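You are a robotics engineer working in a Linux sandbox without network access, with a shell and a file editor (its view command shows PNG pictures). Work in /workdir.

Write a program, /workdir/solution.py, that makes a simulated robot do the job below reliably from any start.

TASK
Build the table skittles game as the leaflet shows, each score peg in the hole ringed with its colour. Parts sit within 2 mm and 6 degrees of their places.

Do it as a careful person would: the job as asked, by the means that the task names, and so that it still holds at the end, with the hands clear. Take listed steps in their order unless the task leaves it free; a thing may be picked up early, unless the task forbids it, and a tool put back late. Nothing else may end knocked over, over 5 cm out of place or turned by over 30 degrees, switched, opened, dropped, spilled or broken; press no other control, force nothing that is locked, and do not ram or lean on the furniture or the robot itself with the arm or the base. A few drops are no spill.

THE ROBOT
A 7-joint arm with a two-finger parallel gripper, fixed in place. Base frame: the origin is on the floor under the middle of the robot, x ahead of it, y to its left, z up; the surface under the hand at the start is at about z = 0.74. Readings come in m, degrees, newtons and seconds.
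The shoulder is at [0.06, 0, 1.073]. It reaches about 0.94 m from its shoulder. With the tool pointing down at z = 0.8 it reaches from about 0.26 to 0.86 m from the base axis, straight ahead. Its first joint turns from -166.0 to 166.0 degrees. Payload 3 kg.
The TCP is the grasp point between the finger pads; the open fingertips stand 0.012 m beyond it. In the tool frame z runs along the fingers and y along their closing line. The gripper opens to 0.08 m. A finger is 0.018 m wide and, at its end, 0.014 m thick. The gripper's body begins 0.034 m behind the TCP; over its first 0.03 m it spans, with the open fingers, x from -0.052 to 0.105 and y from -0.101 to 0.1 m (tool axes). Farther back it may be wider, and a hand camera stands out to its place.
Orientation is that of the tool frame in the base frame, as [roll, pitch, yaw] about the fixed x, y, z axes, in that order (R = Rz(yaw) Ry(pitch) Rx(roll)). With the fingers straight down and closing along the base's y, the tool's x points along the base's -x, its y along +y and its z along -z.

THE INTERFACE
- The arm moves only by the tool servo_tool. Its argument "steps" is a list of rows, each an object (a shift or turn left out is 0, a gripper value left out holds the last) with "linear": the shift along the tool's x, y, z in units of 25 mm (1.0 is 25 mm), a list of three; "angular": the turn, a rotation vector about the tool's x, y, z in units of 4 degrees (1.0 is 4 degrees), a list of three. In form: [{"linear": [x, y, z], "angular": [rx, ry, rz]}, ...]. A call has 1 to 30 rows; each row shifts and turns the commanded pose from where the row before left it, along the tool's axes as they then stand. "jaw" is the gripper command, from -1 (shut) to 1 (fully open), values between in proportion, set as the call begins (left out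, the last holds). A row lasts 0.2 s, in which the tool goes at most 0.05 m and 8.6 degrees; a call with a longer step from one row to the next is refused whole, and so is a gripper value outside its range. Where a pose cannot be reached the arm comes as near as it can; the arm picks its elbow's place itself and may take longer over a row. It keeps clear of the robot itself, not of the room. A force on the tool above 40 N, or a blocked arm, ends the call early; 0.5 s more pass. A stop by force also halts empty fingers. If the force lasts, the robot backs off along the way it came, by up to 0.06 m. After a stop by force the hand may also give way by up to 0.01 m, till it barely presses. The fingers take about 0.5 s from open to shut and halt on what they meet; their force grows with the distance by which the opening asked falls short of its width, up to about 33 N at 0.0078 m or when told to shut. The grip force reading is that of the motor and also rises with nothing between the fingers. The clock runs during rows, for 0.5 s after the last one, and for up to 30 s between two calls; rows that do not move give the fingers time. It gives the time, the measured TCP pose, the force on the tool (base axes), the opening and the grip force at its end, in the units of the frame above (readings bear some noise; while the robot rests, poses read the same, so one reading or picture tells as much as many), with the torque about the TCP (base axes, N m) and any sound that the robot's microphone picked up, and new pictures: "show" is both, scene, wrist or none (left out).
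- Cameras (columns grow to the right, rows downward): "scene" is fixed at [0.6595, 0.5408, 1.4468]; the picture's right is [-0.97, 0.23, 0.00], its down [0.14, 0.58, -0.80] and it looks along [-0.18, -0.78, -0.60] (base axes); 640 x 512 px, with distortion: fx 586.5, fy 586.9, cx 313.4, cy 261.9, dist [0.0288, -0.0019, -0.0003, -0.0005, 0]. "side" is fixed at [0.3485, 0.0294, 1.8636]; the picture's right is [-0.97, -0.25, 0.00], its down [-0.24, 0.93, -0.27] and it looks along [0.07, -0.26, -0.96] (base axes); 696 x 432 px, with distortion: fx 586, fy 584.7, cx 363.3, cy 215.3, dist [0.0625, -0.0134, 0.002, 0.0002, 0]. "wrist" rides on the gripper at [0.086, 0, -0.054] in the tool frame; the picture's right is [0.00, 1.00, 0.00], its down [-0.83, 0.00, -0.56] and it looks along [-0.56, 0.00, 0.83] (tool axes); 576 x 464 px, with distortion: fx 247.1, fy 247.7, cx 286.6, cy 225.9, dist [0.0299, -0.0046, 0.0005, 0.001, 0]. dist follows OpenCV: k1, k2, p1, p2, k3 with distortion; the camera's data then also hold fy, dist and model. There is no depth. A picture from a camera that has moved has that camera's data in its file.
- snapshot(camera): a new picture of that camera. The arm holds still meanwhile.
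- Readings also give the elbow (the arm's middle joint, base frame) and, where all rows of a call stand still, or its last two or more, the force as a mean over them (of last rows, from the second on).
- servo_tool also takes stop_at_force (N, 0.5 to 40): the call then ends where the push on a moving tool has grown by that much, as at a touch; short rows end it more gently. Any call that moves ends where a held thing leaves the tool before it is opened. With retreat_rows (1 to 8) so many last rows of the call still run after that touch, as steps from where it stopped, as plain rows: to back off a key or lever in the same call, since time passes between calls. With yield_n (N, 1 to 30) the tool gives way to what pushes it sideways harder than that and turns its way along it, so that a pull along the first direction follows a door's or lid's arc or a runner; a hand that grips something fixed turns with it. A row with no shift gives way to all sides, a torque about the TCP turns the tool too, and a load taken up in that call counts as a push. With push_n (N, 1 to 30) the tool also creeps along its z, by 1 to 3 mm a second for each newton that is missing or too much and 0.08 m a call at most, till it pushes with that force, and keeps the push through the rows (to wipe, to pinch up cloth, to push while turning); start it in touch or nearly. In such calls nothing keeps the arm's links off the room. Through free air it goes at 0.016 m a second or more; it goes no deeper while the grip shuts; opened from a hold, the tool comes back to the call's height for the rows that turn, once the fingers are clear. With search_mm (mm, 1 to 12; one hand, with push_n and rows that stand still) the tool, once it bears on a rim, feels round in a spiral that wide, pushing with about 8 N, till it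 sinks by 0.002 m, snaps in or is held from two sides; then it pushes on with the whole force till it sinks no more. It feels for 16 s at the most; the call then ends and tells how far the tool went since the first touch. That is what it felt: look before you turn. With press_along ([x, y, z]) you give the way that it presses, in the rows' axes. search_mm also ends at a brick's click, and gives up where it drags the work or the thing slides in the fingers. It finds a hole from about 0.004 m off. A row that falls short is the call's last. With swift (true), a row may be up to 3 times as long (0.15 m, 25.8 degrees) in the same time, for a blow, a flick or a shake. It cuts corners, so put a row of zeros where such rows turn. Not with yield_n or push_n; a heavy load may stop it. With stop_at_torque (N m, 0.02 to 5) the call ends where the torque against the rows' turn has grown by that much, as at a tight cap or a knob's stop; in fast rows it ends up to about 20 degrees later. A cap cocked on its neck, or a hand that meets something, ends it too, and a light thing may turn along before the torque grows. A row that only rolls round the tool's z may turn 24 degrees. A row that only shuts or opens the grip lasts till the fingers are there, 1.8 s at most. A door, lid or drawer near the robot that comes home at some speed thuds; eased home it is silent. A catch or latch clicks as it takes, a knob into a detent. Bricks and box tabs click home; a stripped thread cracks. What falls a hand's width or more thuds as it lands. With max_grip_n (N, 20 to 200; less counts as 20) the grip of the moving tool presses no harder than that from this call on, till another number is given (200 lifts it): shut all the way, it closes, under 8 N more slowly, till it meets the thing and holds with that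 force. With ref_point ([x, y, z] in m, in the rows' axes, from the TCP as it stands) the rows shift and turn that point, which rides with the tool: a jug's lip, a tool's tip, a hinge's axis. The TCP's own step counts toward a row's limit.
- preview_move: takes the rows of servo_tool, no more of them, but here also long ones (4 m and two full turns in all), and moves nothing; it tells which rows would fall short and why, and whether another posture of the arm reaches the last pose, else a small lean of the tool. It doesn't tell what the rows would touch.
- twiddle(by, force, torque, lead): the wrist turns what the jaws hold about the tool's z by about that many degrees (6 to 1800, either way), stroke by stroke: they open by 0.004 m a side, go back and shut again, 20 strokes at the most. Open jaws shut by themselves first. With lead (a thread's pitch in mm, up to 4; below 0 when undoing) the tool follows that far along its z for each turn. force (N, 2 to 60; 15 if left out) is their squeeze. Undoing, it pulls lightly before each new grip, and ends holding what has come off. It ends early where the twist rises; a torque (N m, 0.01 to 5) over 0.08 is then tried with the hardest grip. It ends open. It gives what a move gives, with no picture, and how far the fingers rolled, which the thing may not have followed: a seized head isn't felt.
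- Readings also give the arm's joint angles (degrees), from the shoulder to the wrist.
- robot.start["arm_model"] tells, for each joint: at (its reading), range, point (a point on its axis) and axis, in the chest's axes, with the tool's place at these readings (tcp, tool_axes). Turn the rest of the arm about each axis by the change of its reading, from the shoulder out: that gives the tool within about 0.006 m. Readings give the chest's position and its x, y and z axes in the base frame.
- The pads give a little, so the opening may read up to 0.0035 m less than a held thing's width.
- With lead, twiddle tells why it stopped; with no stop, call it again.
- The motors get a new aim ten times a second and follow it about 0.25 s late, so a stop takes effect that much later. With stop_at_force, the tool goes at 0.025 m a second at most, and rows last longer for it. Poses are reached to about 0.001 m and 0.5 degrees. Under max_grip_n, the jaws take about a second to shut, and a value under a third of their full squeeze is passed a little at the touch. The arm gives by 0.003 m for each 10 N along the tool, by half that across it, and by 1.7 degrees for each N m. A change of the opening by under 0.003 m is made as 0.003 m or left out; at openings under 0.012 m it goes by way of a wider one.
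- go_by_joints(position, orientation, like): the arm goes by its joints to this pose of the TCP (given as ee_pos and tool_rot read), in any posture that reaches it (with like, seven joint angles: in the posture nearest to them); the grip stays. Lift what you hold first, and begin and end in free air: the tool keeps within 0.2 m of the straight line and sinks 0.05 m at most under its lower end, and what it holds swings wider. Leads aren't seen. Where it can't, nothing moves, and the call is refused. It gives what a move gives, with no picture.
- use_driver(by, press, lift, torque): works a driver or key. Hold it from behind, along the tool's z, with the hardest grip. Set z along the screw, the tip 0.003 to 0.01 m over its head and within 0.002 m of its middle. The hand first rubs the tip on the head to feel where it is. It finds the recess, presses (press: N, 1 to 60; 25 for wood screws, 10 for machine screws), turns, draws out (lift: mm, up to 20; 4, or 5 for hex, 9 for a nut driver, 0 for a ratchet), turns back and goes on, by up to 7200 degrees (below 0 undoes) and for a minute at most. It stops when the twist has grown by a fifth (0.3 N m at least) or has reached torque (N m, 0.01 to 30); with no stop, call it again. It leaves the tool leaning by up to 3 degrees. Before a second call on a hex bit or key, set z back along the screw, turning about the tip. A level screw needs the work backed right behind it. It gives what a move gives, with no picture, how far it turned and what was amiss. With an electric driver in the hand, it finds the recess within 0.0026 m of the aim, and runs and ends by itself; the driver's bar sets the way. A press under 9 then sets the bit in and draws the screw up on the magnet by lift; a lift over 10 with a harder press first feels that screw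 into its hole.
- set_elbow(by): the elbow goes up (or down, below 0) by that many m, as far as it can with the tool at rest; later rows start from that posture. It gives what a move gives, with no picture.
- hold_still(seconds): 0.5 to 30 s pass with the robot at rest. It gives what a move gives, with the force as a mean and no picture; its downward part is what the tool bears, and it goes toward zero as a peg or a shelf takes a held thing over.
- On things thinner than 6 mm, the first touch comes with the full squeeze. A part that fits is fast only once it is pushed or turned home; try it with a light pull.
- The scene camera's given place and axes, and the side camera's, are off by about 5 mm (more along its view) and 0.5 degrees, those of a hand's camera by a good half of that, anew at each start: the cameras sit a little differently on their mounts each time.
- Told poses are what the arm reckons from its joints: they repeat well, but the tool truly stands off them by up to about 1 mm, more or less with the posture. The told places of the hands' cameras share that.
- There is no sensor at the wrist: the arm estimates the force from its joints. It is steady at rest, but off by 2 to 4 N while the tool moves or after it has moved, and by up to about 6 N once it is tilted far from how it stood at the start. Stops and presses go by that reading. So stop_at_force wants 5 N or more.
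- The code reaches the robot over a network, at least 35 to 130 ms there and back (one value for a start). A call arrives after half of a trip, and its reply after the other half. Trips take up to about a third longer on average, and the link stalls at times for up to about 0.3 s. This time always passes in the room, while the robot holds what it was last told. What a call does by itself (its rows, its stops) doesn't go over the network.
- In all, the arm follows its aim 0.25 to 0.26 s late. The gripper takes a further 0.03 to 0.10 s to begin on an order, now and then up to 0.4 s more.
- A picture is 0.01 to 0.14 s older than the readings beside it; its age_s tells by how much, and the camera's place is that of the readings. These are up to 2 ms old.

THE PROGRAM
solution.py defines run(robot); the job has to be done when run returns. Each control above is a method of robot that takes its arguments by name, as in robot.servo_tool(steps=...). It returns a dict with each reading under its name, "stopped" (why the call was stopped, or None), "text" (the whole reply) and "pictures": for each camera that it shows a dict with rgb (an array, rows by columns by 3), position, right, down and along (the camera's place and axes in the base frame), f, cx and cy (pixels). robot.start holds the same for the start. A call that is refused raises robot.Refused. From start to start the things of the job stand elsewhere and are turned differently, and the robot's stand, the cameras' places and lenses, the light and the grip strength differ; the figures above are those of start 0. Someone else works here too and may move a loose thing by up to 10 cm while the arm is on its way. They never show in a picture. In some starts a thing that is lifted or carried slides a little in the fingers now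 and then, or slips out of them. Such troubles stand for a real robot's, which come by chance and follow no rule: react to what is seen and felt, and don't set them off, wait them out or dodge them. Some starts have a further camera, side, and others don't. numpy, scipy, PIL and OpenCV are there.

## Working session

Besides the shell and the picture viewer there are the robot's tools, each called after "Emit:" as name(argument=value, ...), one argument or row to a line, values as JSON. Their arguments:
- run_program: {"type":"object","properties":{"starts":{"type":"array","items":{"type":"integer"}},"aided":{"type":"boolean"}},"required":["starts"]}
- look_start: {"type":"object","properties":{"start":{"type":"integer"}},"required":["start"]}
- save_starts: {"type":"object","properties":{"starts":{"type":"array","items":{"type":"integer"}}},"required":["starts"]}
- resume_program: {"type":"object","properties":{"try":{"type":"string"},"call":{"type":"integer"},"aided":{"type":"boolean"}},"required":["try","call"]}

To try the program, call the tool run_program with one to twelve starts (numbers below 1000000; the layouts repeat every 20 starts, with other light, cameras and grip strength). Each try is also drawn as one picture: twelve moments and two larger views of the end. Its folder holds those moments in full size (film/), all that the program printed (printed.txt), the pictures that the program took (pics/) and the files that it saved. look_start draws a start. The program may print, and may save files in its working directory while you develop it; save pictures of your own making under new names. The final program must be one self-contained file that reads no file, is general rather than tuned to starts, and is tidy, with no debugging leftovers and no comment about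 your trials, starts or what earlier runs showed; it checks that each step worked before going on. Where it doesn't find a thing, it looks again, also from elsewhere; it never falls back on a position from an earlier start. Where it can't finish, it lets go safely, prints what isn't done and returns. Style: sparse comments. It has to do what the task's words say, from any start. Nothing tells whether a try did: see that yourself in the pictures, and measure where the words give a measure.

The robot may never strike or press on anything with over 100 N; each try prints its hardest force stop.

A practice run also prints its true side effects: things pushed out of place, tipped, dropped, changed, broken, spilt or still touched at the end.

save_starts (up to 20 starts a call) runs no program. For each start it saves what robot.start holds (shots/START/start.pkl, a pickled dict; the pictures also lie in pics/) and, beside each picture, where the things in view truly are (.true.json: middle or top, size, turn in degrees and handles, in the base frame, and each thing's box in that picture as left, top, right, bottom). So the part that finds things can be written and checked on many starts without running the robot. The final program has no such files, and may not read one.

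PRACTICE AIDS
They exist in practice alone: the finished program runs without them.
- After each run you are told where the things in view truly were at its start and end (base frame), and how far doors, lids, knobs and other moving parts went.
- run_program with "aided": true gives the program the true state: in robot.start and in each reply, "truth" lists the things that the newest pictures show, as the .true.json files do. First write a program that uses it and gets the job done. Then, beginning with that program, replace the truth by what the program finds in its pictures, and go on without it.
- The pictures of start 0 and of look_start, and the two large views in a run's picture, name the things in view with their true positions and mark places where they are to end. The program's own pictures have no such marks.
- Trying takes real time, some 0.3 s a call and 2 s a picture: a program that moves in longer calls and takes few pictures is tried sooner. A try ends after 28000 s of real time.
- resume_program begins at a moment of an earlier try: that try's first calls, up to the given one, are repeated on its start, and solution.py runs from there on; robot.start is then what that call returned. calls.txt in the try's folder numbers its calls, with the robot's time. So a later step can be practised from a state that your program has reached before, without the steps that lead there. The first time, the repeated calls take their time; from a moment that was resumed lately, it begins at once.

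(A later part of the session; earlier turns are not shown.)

View /workdir/v/side0.png

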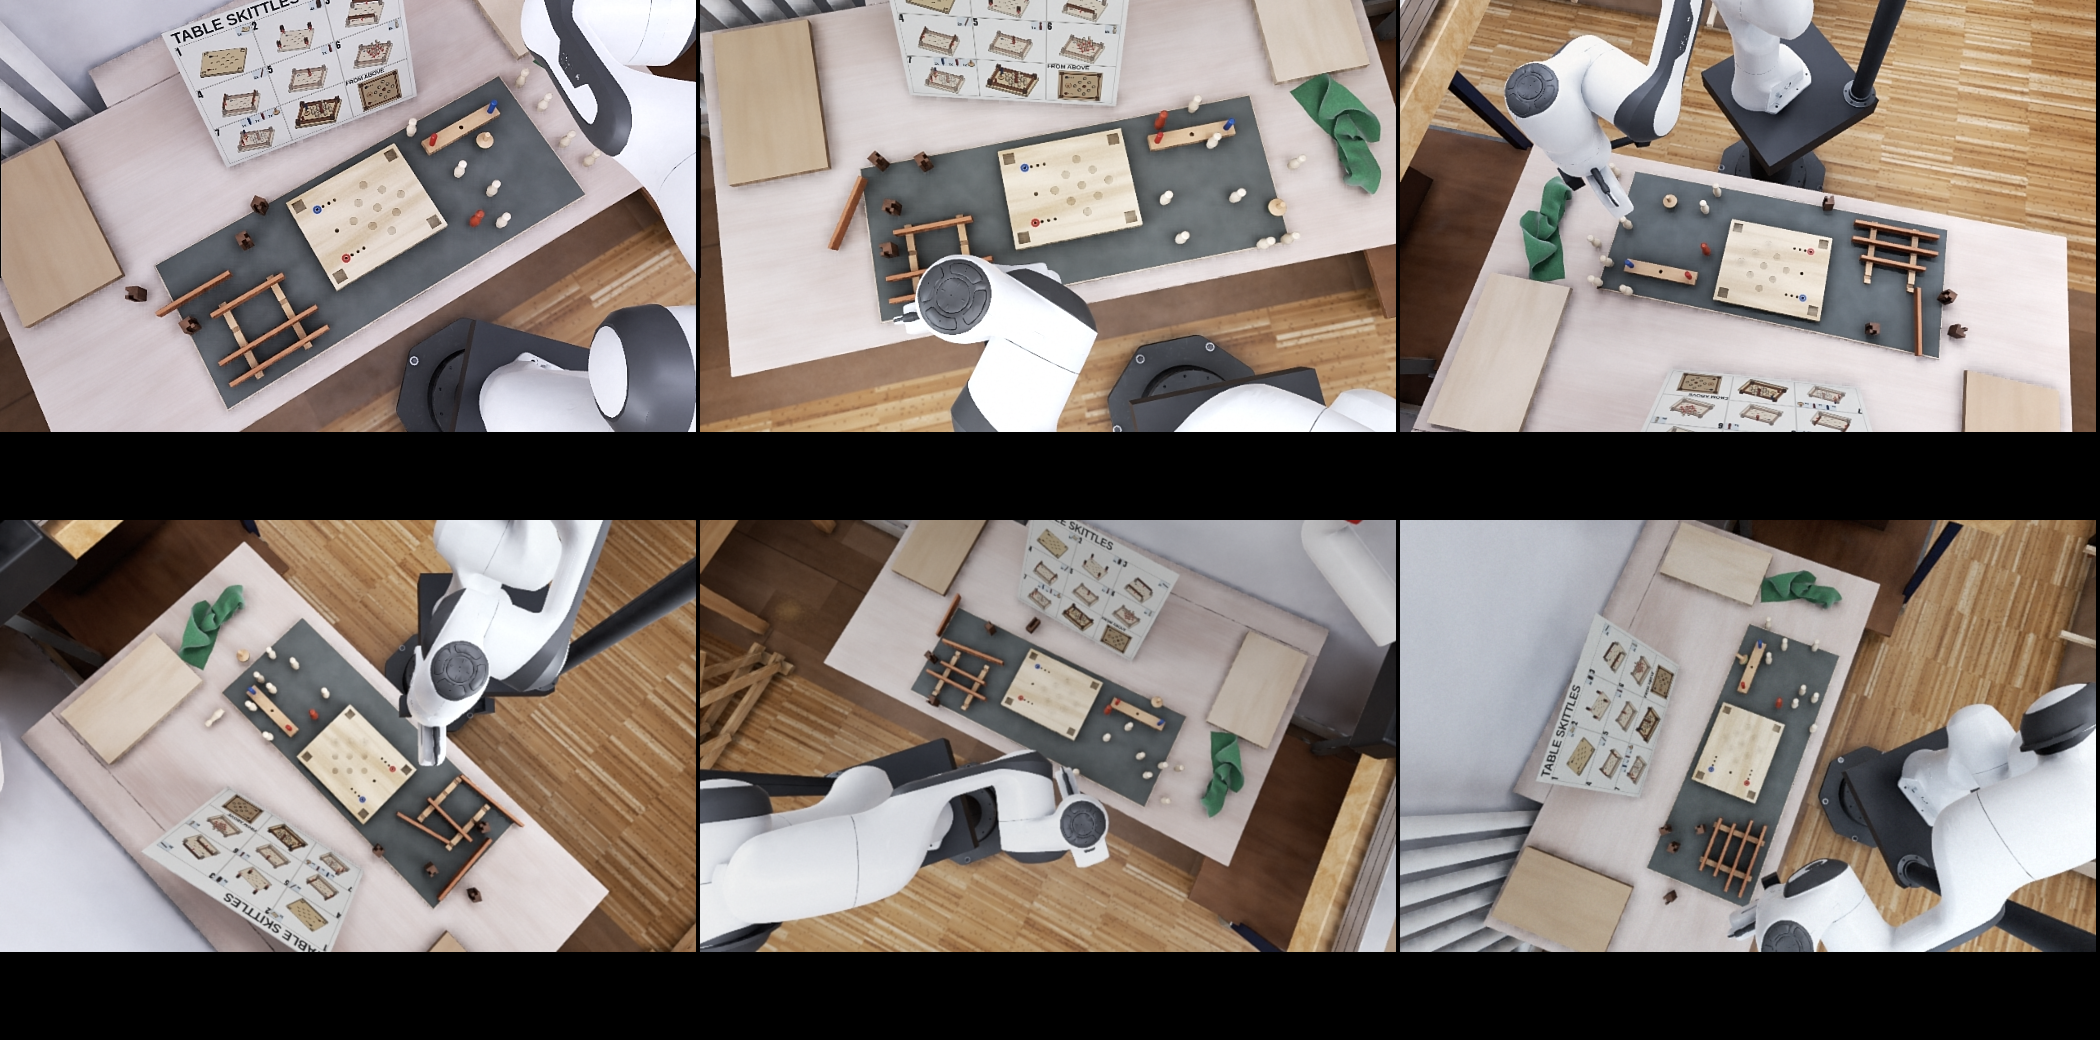

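View /workdir/v/scene0.png

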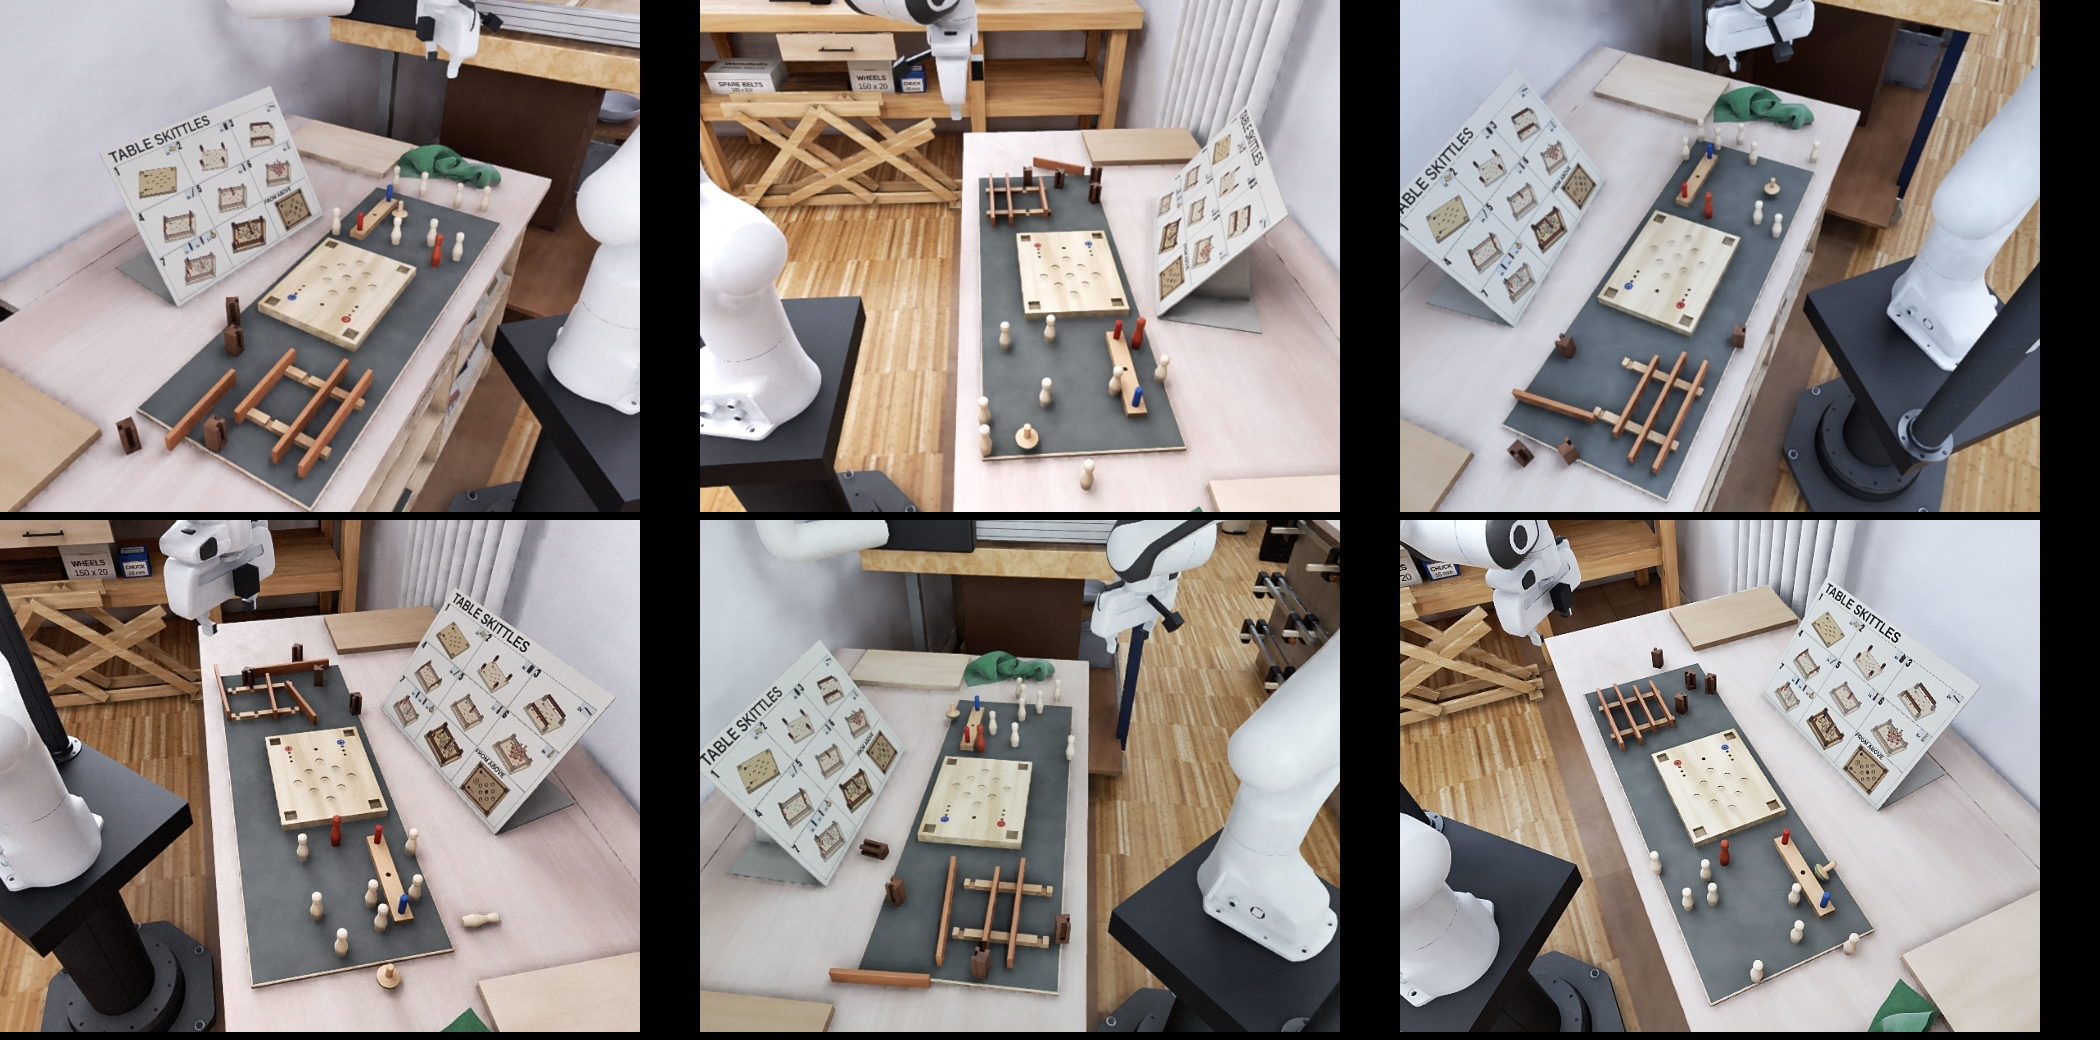

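View /workdir/v/scene1.png

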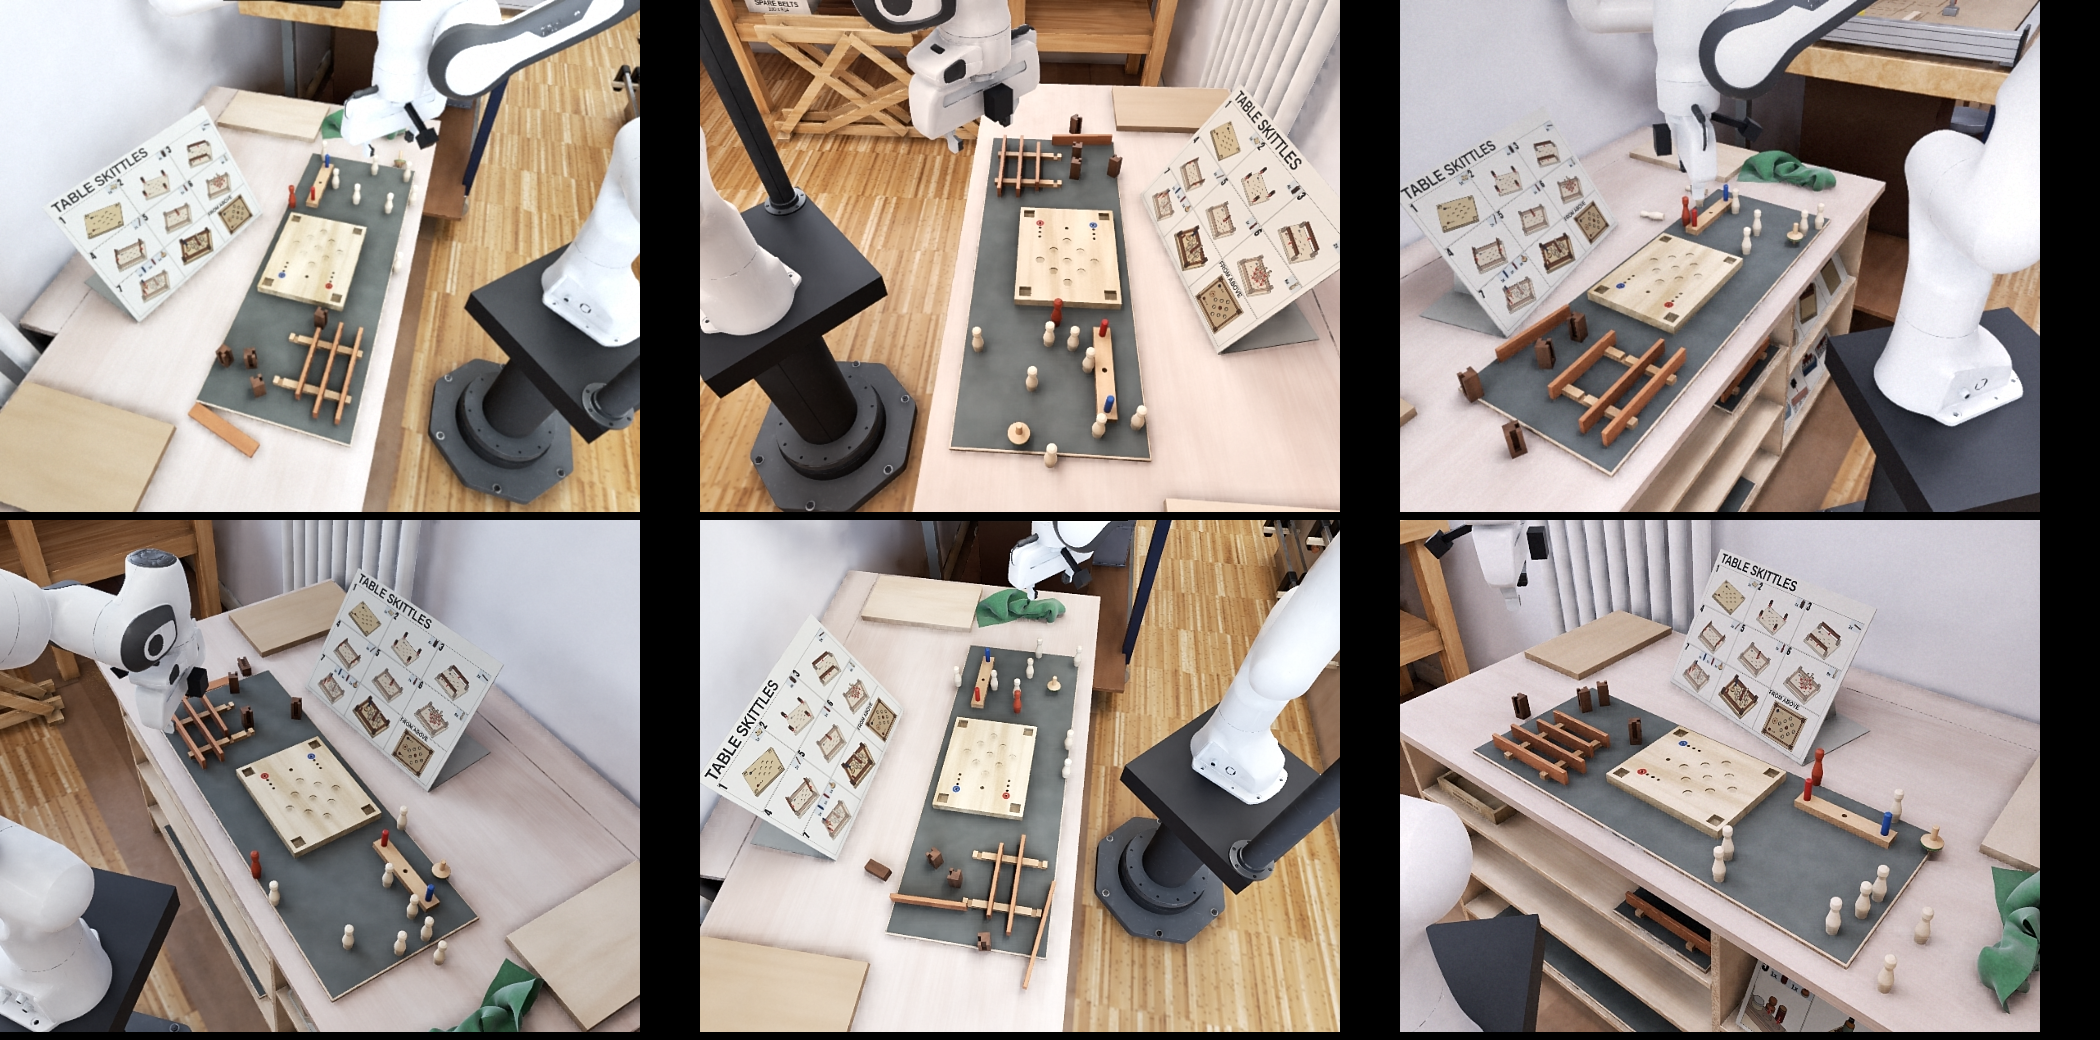

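View /workdir/v/scene2.png

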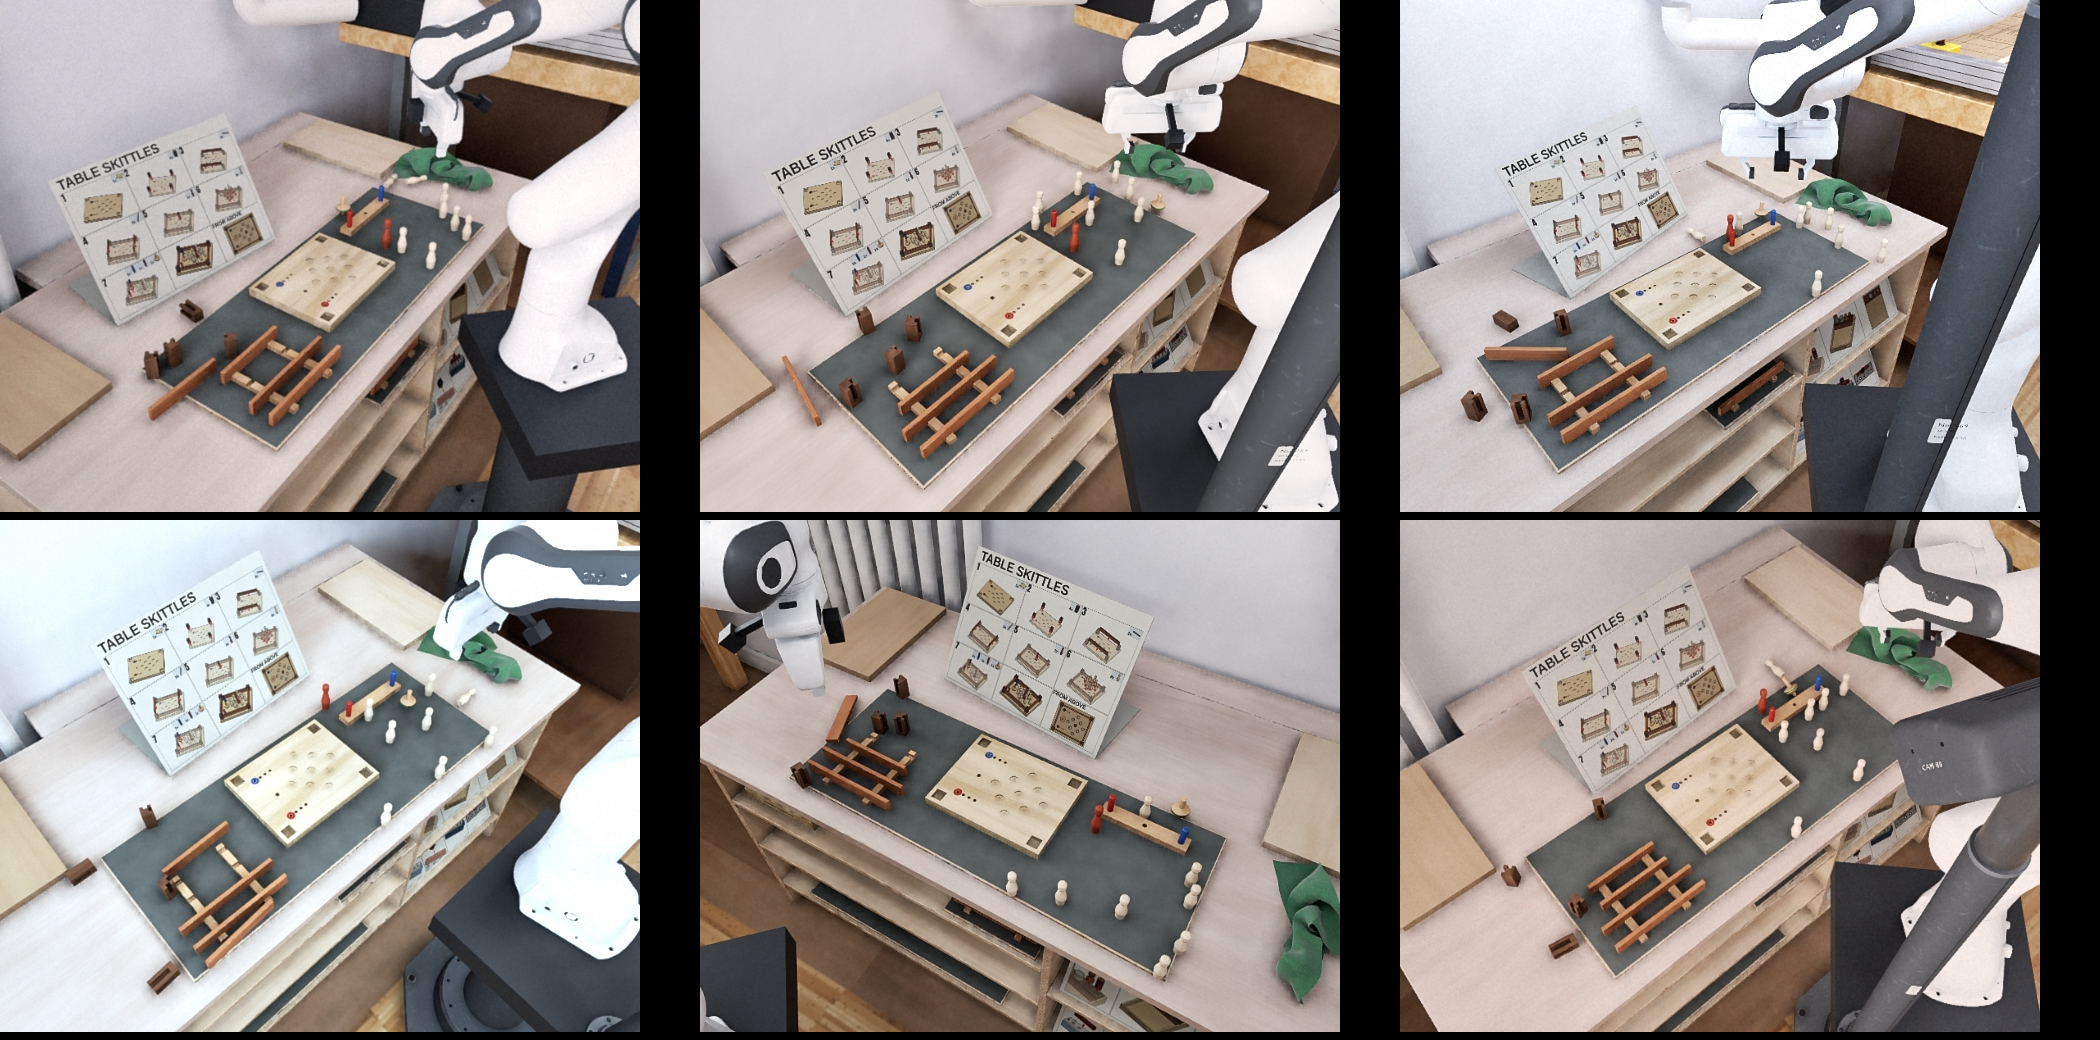

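View /workdir/v/scene3.png

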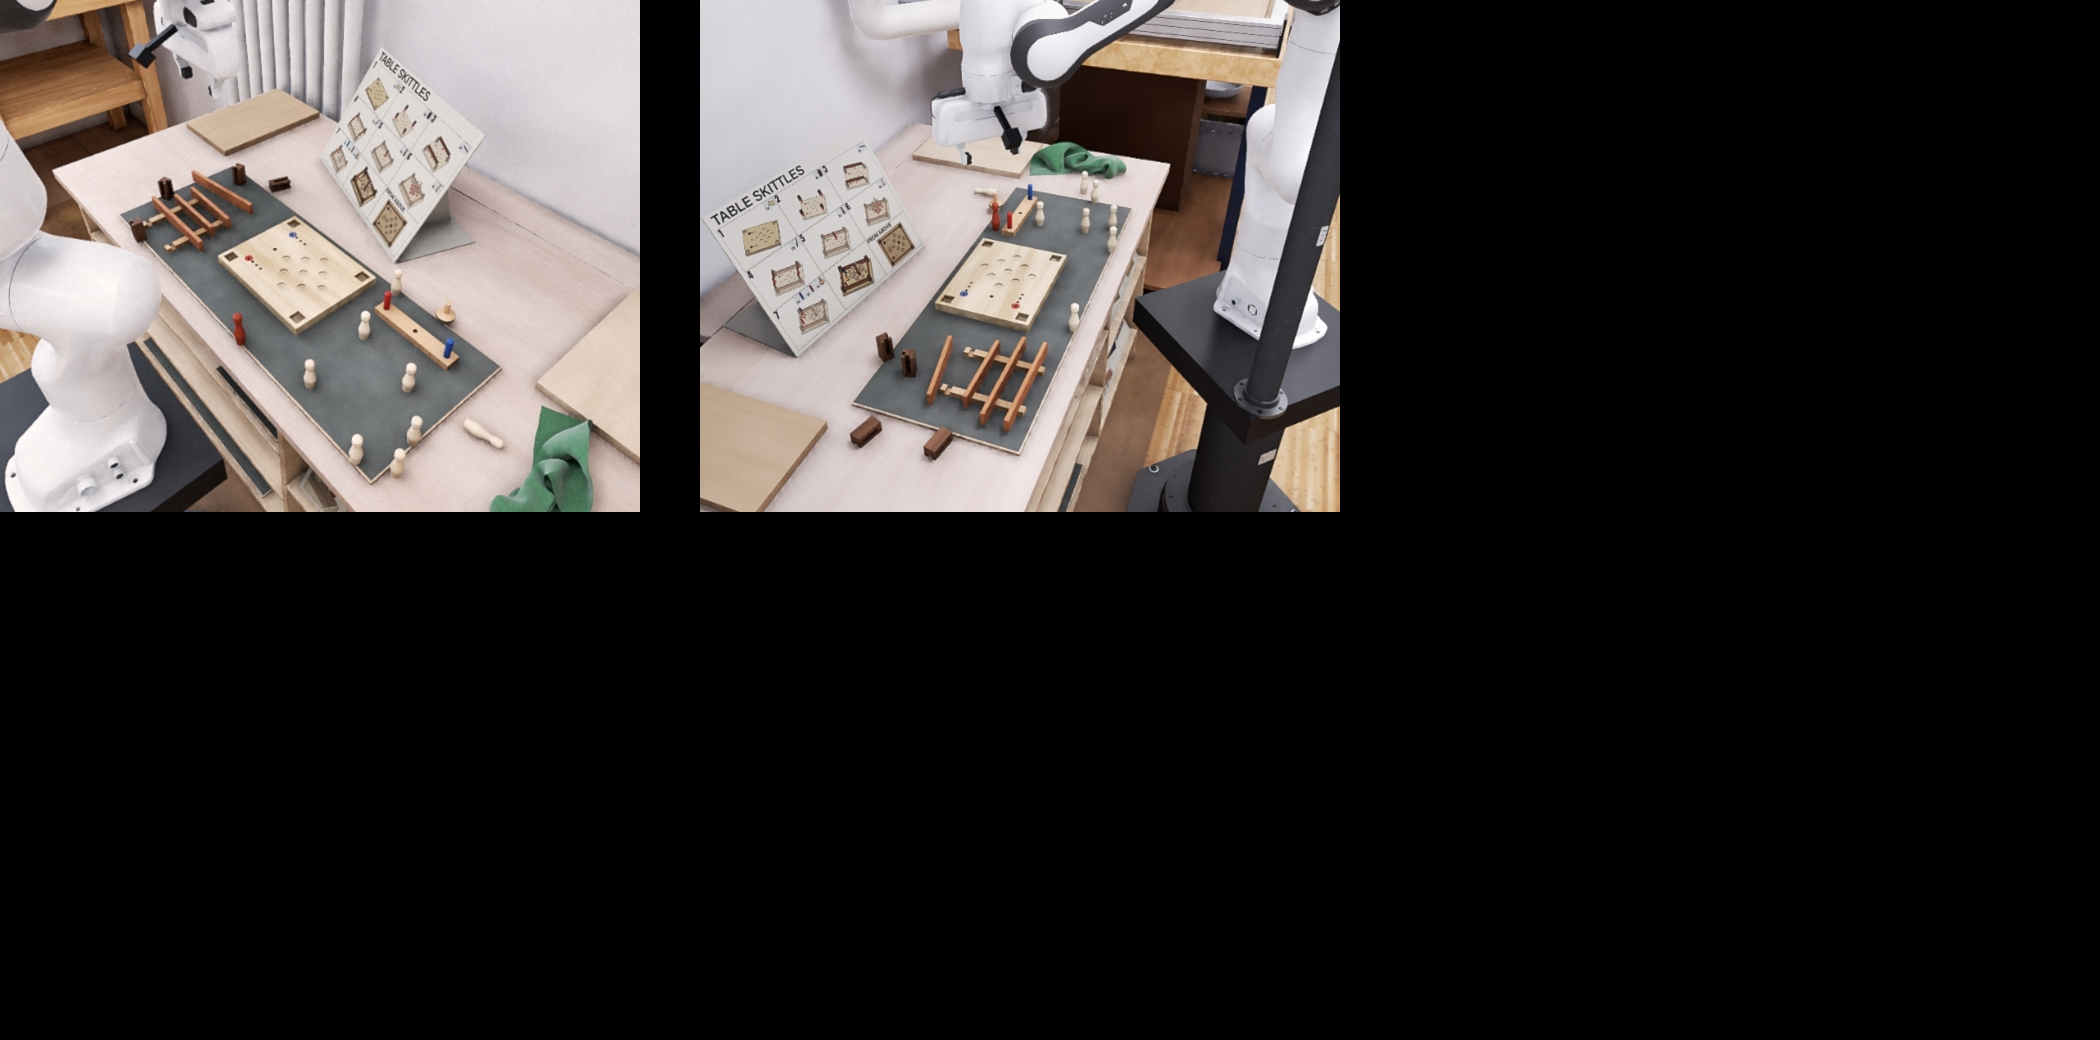

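View /workdir/v/wrist0.png

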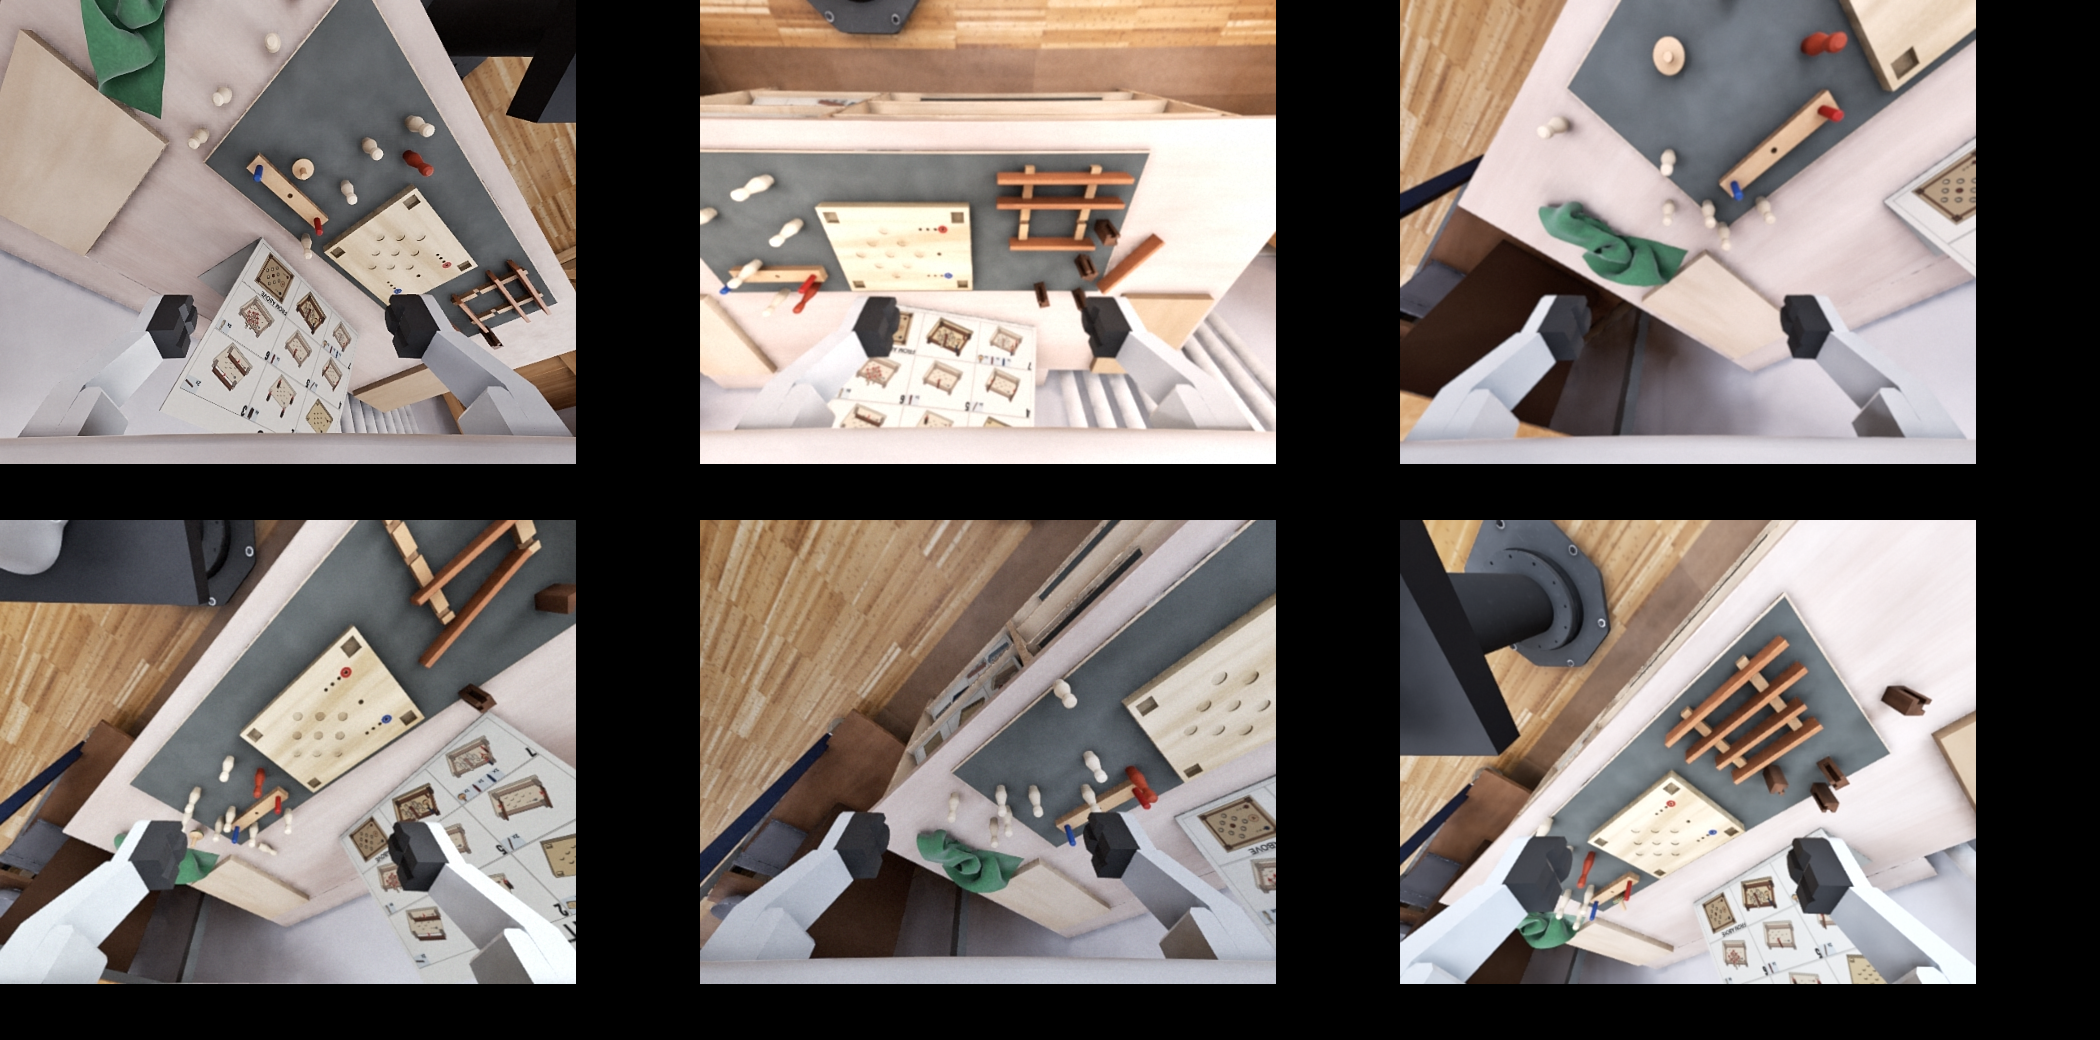

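```bash
cd /workdir; python3 -c "
import json,glob,numpy as np,pickle
for s in range(20):
    seen={}
    for c in ['scene','side','wrist']:
        t=json.load(open(f'shots/{s}/pics/000_{c}.true.json'))['things']
        for o in t: seen[(o['name'],tuple(o['centre']))]=o
    b=[o for o in seen.values() if o['name']=='skittle table'][0]
    a=np.radians(b['yaw']);R=np.array([[np.cos(a),-np.sin(a)],[np.sin(a),np.cos(a)]])
    rb=R.T@(np.array([0.06,0])-b['centre'][:2])
    print('---',s,'robot in board frame',(rb*1000).round())
    out={}
    for k,o in sorted(seen.items()):
        if o is b: continue
        p=R.T@(np.array(o['centre'][:2])-b['centre'][:2])*1000
        r=np.hypot(o['centre'][0]-0.06,o['centre'][1])
        out.setdefault(o['name'],[]).append(f\"({p[0]:.0f},{p[1]:.0f},{o['foot_top_z'][0]*1000-740:.0f} r{r*100:.0f}\"+(f\" y{(o['yaw']-b['yaw']+180)%360-180:.0f}\" if 'rail' in o['name'] else '')+(f\" TILT{o['tilt']}\" if o['tilt'] else '')+')')
    for k,v in out.items(): print('  ',k[:7],' '.join(v))
"
```

```text
--- 0 robot in board frame [  58. -443.]
   corner  (-170,117,9 r60) (-226,71,9 r59) (-385,-20,9 r61) (-447,85,0 r73)
   king sk (174,-119,9 r34)
   long ra (-270,-150,12 r44 y0) (-269,-108,12 r47 y0)
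   short r (-270,-24,12 r53 y0) (-354,31,9 r63 y-179)
   small s (441,-129,0 r50) (433,18,0 r59) (218,-147,9 r34) (424,86,0 r64) (237,-84,9 r40) (204,-18,9 r45)
--- 1 robot in board frame [ 250. -525.]
   corner  (-358,-55,9 r77) (-341,26,9 r81) (-268,104,9 r81) (-353,122,9 r88)
   king sk (202,94,9 r62)
   long ra (-270,-150,12 r64 y0) (-270,-108,12 r67 y0)
   short r (-270,-24,12 r72 y0) (-429,35,0 r88 y58 TILT8)
   small s (341,-180,9 r36) (388,-179,9 r37) (312,-81,9 r45) (178,-59,9 r47) (444,-37,0 r53) (295,35,9 r56)
--- 2 robot in board frame [ 142. -493.]
   corner  (-398,-12,9 r72) (-429,58,0 r79) (-100,-184,9 r39) (-241,93,9 r70)
   king sk (165,-8,9 r48)
   long ra (-270,-150,12 r54 y0) (-271,-108,12 r56 y0)
   short r (-270,-66,12 r59 y0) (-341,54,9 r73 y-84)
   small s (194,-112,9 r38) (440,-167,0 r44) (368,-36,9 r51) (321,119,9 r64) (385,62,9 r61) (431,21,0 r59)
--- 3 robot in board frame [  93. -493.]
   corner  (-342,-112,9 r58) (-441,24,0 r74) (-320,56,9 r69) (-196,117,9 r67)
   king sk (170,-11,9 r49)
   long ra (-314,-178,9 r51 y-175) (-381,-5,9 r68 y-88)
   short r (-270,-66,12 r56 y0) (-237,-4,9 r59 y16)
   small s (308,-71,9 r47) (301,18,9 r55) (373,-47,9 r53) (214,114,9 r62) (345,21,9 r57) (305,90,9 r62)
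--- 4 robot in board frame [-158. -493.]
   corner  (-306,-185,9 r34) (-379,-66,9 r48) (-264,98,9 r60) (-156,175,0 r67 TILT90)
   king sk (175,26,9 r62)
   long ra (-270,-109,12 r40 y0) (-276,8,9 r51 y-175)
   short r (-270,-66,12 r44 y0) (-408,81,0 r63 y92)
   small s (208,-51,9 r57) (252,8,9 r65) (361,-98,9 r65) (320,-55,9 r65) (441,-139,0 r69) (389,-51,9 r70)
--- 5 robot in board frame [ 142. -542.]
   corner  (-440,27,0 r81) (-315,69,9 r76) (-245,18,9 r68) (-280,109,9 r78)
   king sk (177,-59,9 r48)
   long ra (-270,-150,12 r57 y0) (-270,-107,12 r60 y0)
   short r (-271,-66,12 r63 y0) (-270,-24,12 r66 y0)
   small s (142,-182,9 r36) (231,-155,9 r40) (240,-112,9 r44) (390,-100,9 r51) (299,19,9 r58) (409,63,0 r66)
--- 6 robot in board frame [  92. -593.]
   corner  (-348,11,9 r75) (-298,47,9 r75) (-169,-63,9 r59) (-308,97,9 r80)
   king sk (161,109,9 r70)
   long ra (-270,-150,12 r57 y0) (-271,-108,12 r61 y0)
   short r (-434,51,0 r83 y74 TILT90) (-271,-66,12 r64 y0)
   small s (30,-194,0 r40) (271,-194,0 r44) (349,-164,9 r50) (355,-72,9 r58) (269,18,9 r64) (378,81,9 r73)
--- 7 robot in board frame [ 143. -593.]
   corner  (-442,28,0 r85) (-313,26,9 r77) (-255,23,9 r73) (-269,113,9 r82)
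   king sk (163,-21,9 r57)
   long ra (-270,-150,12 r61 y0) (-269,-108,12 r64 y0)
   short r (-382,41,9 r82 y94) (-269,-66,12 r67 y0)
   small s (223,-157,9 r44) (205,-34,9 r56) (293,-61,9 r55) (252,33,9 r64) (411,-29,0 r62) (349,105,9 r73)
--- 8 robot in board frame [  -1. -494.]
   corner  (-215,37,9 r57) (-292,36,9 r61) (-431,-45,0 r62) (-399,83,9 r70)
   king sk (201,92,9 r62)
   long ra (-269,-153,12 r43 y0) (-269,-111,12 r47 y0)
   short r (-270,-27,12 r54 y0) (-255,100,9 r65 y174)
   small s (346,-173,9 r47) (301,-154,9 r45) (248,-66,9 r50) (310,25,9 r61) (362,170,-5 r76 TILT94) (197,187,-7 r71 TILT94)
--- 9 robot in board frame [ 142. -542.]
   corner  (-436,76,0 r85 TILT90) (-369,17,9 r76) (-248,-9,9 r66) (-219,100,9 r74)
   king sk (122,-179,9 r36)
   long ra (-270,-150,12 r57 y0) (-270,-107,12 r60 y0)
   short r (-416,-33,0 r76 y-92 TILT90) (-305,-66,9 r65 y179 TILT2)
   small s (189,-177,9 r37) (329,-110,9 r47) (260,21,9 r57) (383,-40,9 r56) (336,21,9 r60) (384,15,9 r61)
--- 10 robot in board frame [ 142. -542.]
   corner  (-392,-66,9 r72) (-282,12,9 r70) (-247,62,9 r72) (-281,174,0 r83 TILT90)
   king sk (180,-42,9 r50)
   long ra (-357,-166,9 r63 y171) (-270,-107,12 r60 y0)
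   short r (-271,-66,12 r63 y0) (-333,53,9 r76 y91)
   small s (7,-181,9 r39) (368,-177,9 r43) (226,-34,9 r52) (304,-57,9 r51) (247,28,9 r58) (383,-71,9 r53)
--- 11 robot in board frame [  92. -593.]
   corner  (-432,-39,0 r76) (-338,48,9 r77) (-325,91,9 r80) (-171,25,9 r67)
   king sk (172,122,9 r72)
   long ra (-270,-150,12 r57 y0) (-271,-108,12 r61 y0)
   short r (-271,-66,12 r64 y0) (-270,-24,12 r67 y0)
   small s (159,-121,9 r48) (355,-147,9 r52) (448,-180,0 r55) (374,-98,9 r57) (453,-81,0 r63) (322,114,9 r74)
--- 12 robot in board frame [  58. -443.]
   corner  (-279,13,9 r57) (-231,159,0 r67 TILT90) (-352,85,9 r67) (-395,93,9 r70)
   king sk (185,-41,9 r42)
   long ra (-270,-150,12 r44 y0) (-269,-108,12 r47 y0)
   short r (-270,-24,12 r53 y0) (-397,17,9 r65 y177)
   small s (433,-59,0 r54) (319,-173,9 r38) (338,-134,9 r42) (494,49,-4 r66 TILT92) (454,102,-5 r67 TILT94) (190,-78,9 r39)
--- 13 robot in board frame [  42. -492.]
   corner  (-381,15,9 r66) (-290,14,9 r61) (-223,46,9 r60) (-271,125,9 r69)
   king sk (168,-16,9 r49)
   long ra (-270,-150,12 r46 y0) (-270,-107,12 r50 y0)
   short r (-270,-65,12 r53 y0) (-428,94,0 r75 y79)
   small s (169,95,9 r60) (265,16,9 r56) (351,-57,9 r53) (228,134,0 r65) (416,10,0 r63) (453,78,0 r70)
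--- 14 robot in board frame [  93. -542.]
   corner  (-393,-61,9 r68) (-445,4,0 r77) (-243,76,9 r70) (-315,180,0 r83 TILT90)
   king sk (214,93,9 r65)
   long ra (-270,-150,12 r53 y0) (-270,-107,12 r57 y0)
   short r (-269,-23,12 r63 y0) (-328,57,9 r73 y-43)
   small s (425,-194,0 r48) (389,-99,9 r53) (172,170,-7 r72 TILT94) (387,21,9 r64) (445,-26,0 r62) (428,29,0 r66)
--- 15 robot in board frame [ 200. -475.]
   corner  (-433,-147,0 r71 TILT90) (-341,-27,9 r70) (-439,119,0 r87 TILT90) (-286,122,9 r77)
   king sk (176,120,9 r60)
   long ra (-270,-150,12 r57 y0) (-270,-108,12 r60 y0)
   short r (-294,-176,9 r58 y-175) (-256,8,9 r66 y3)
   small s (366,-194,0 r33) (220,-179,9 r30) (299,-73,9 r41) (214,-45,9 r43) (382,-8,9 r50) (224,31,9 r51)
--- 16 robot in board frame [ -91. -644.]
   corner  (-359,-182,9 r53) (-322,12,9 r70) (-280,33,9 r70) (-352,125,9 r81)
   king sk (184,12,9 r71)
   long ra (-270,-149,12 r53 y0) (-271,-107,12 r57 y0)
   short r (-419,-2,0 r72 y116 TILT97) (-270,-64,12 r61 y0)
   small s (118,-179,9 r51) (294,-122,9 r65) (385,-184,9 r66) (399,-131,9 r71) (250,86,9 r81) (372,-6,9 r79)
--- 17 robot in board frame [ 142. -493.]
   corner  (-438,-78,0 r71 TILT90) (-378,-40,9 r69) (-441,95,0 r83) (-231,105,9 r70)
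   king sk (199,100,9 r60)
   long ra (-270,-150,12 r54 y0) (-271,-108,12 r56 y0)
   short r (-270,-66,12 r59 y0) (-270,-24,12 r62 y0)
   small s (40,-177,9 r33) (232,-161,9 r34) (223,-51,9 r45) (266,20,9 r53) (310,21,9 r54) (309,177,-7 r69 TILT94)
--- 18 robot in board frame [ 100. -425.]
   corner  (-292,-185,9 r46) (-384,-68,9 r60) (-324,91,9 r67) (-257,160,0 r69 TILT90)
   king sk (74,-182,9 r24)
   long ra (-270,-108,12 r49 y0) (-307,29,9 r61 y-172)
   short r (-270,-66,12 r52 y0) (-270,-24,12 r55 y0)
   small s (360,-178,9 r36) (219,-146,9 r30) (410,-144,0 r42) (394,-93,9 r44) (203,-9,9 r43) (455,-1,-7 r55 TILT94)
--- 19 robot in board frame [ 142. -493.]
   corner  (-428,-56,0 r72 TILT90) (-448,65,0 r81 TILT90) (-301,62,9 r71) (-279,122,9 r75)
   king sk (192,95,9 r59)
   long ra (-270,-150,12 r54 y0) (-271,-108,12 r56 y0)
   short r (-270,-66,12 r59 y0) (-285,9,9 r66 y11)
   small s (-86,-179,9 r39) (291,-159,9 r37) (257,-103,9 r41) (247,6,9 r51) (394,-88,9 r48) (441,-47,0 r54)
```

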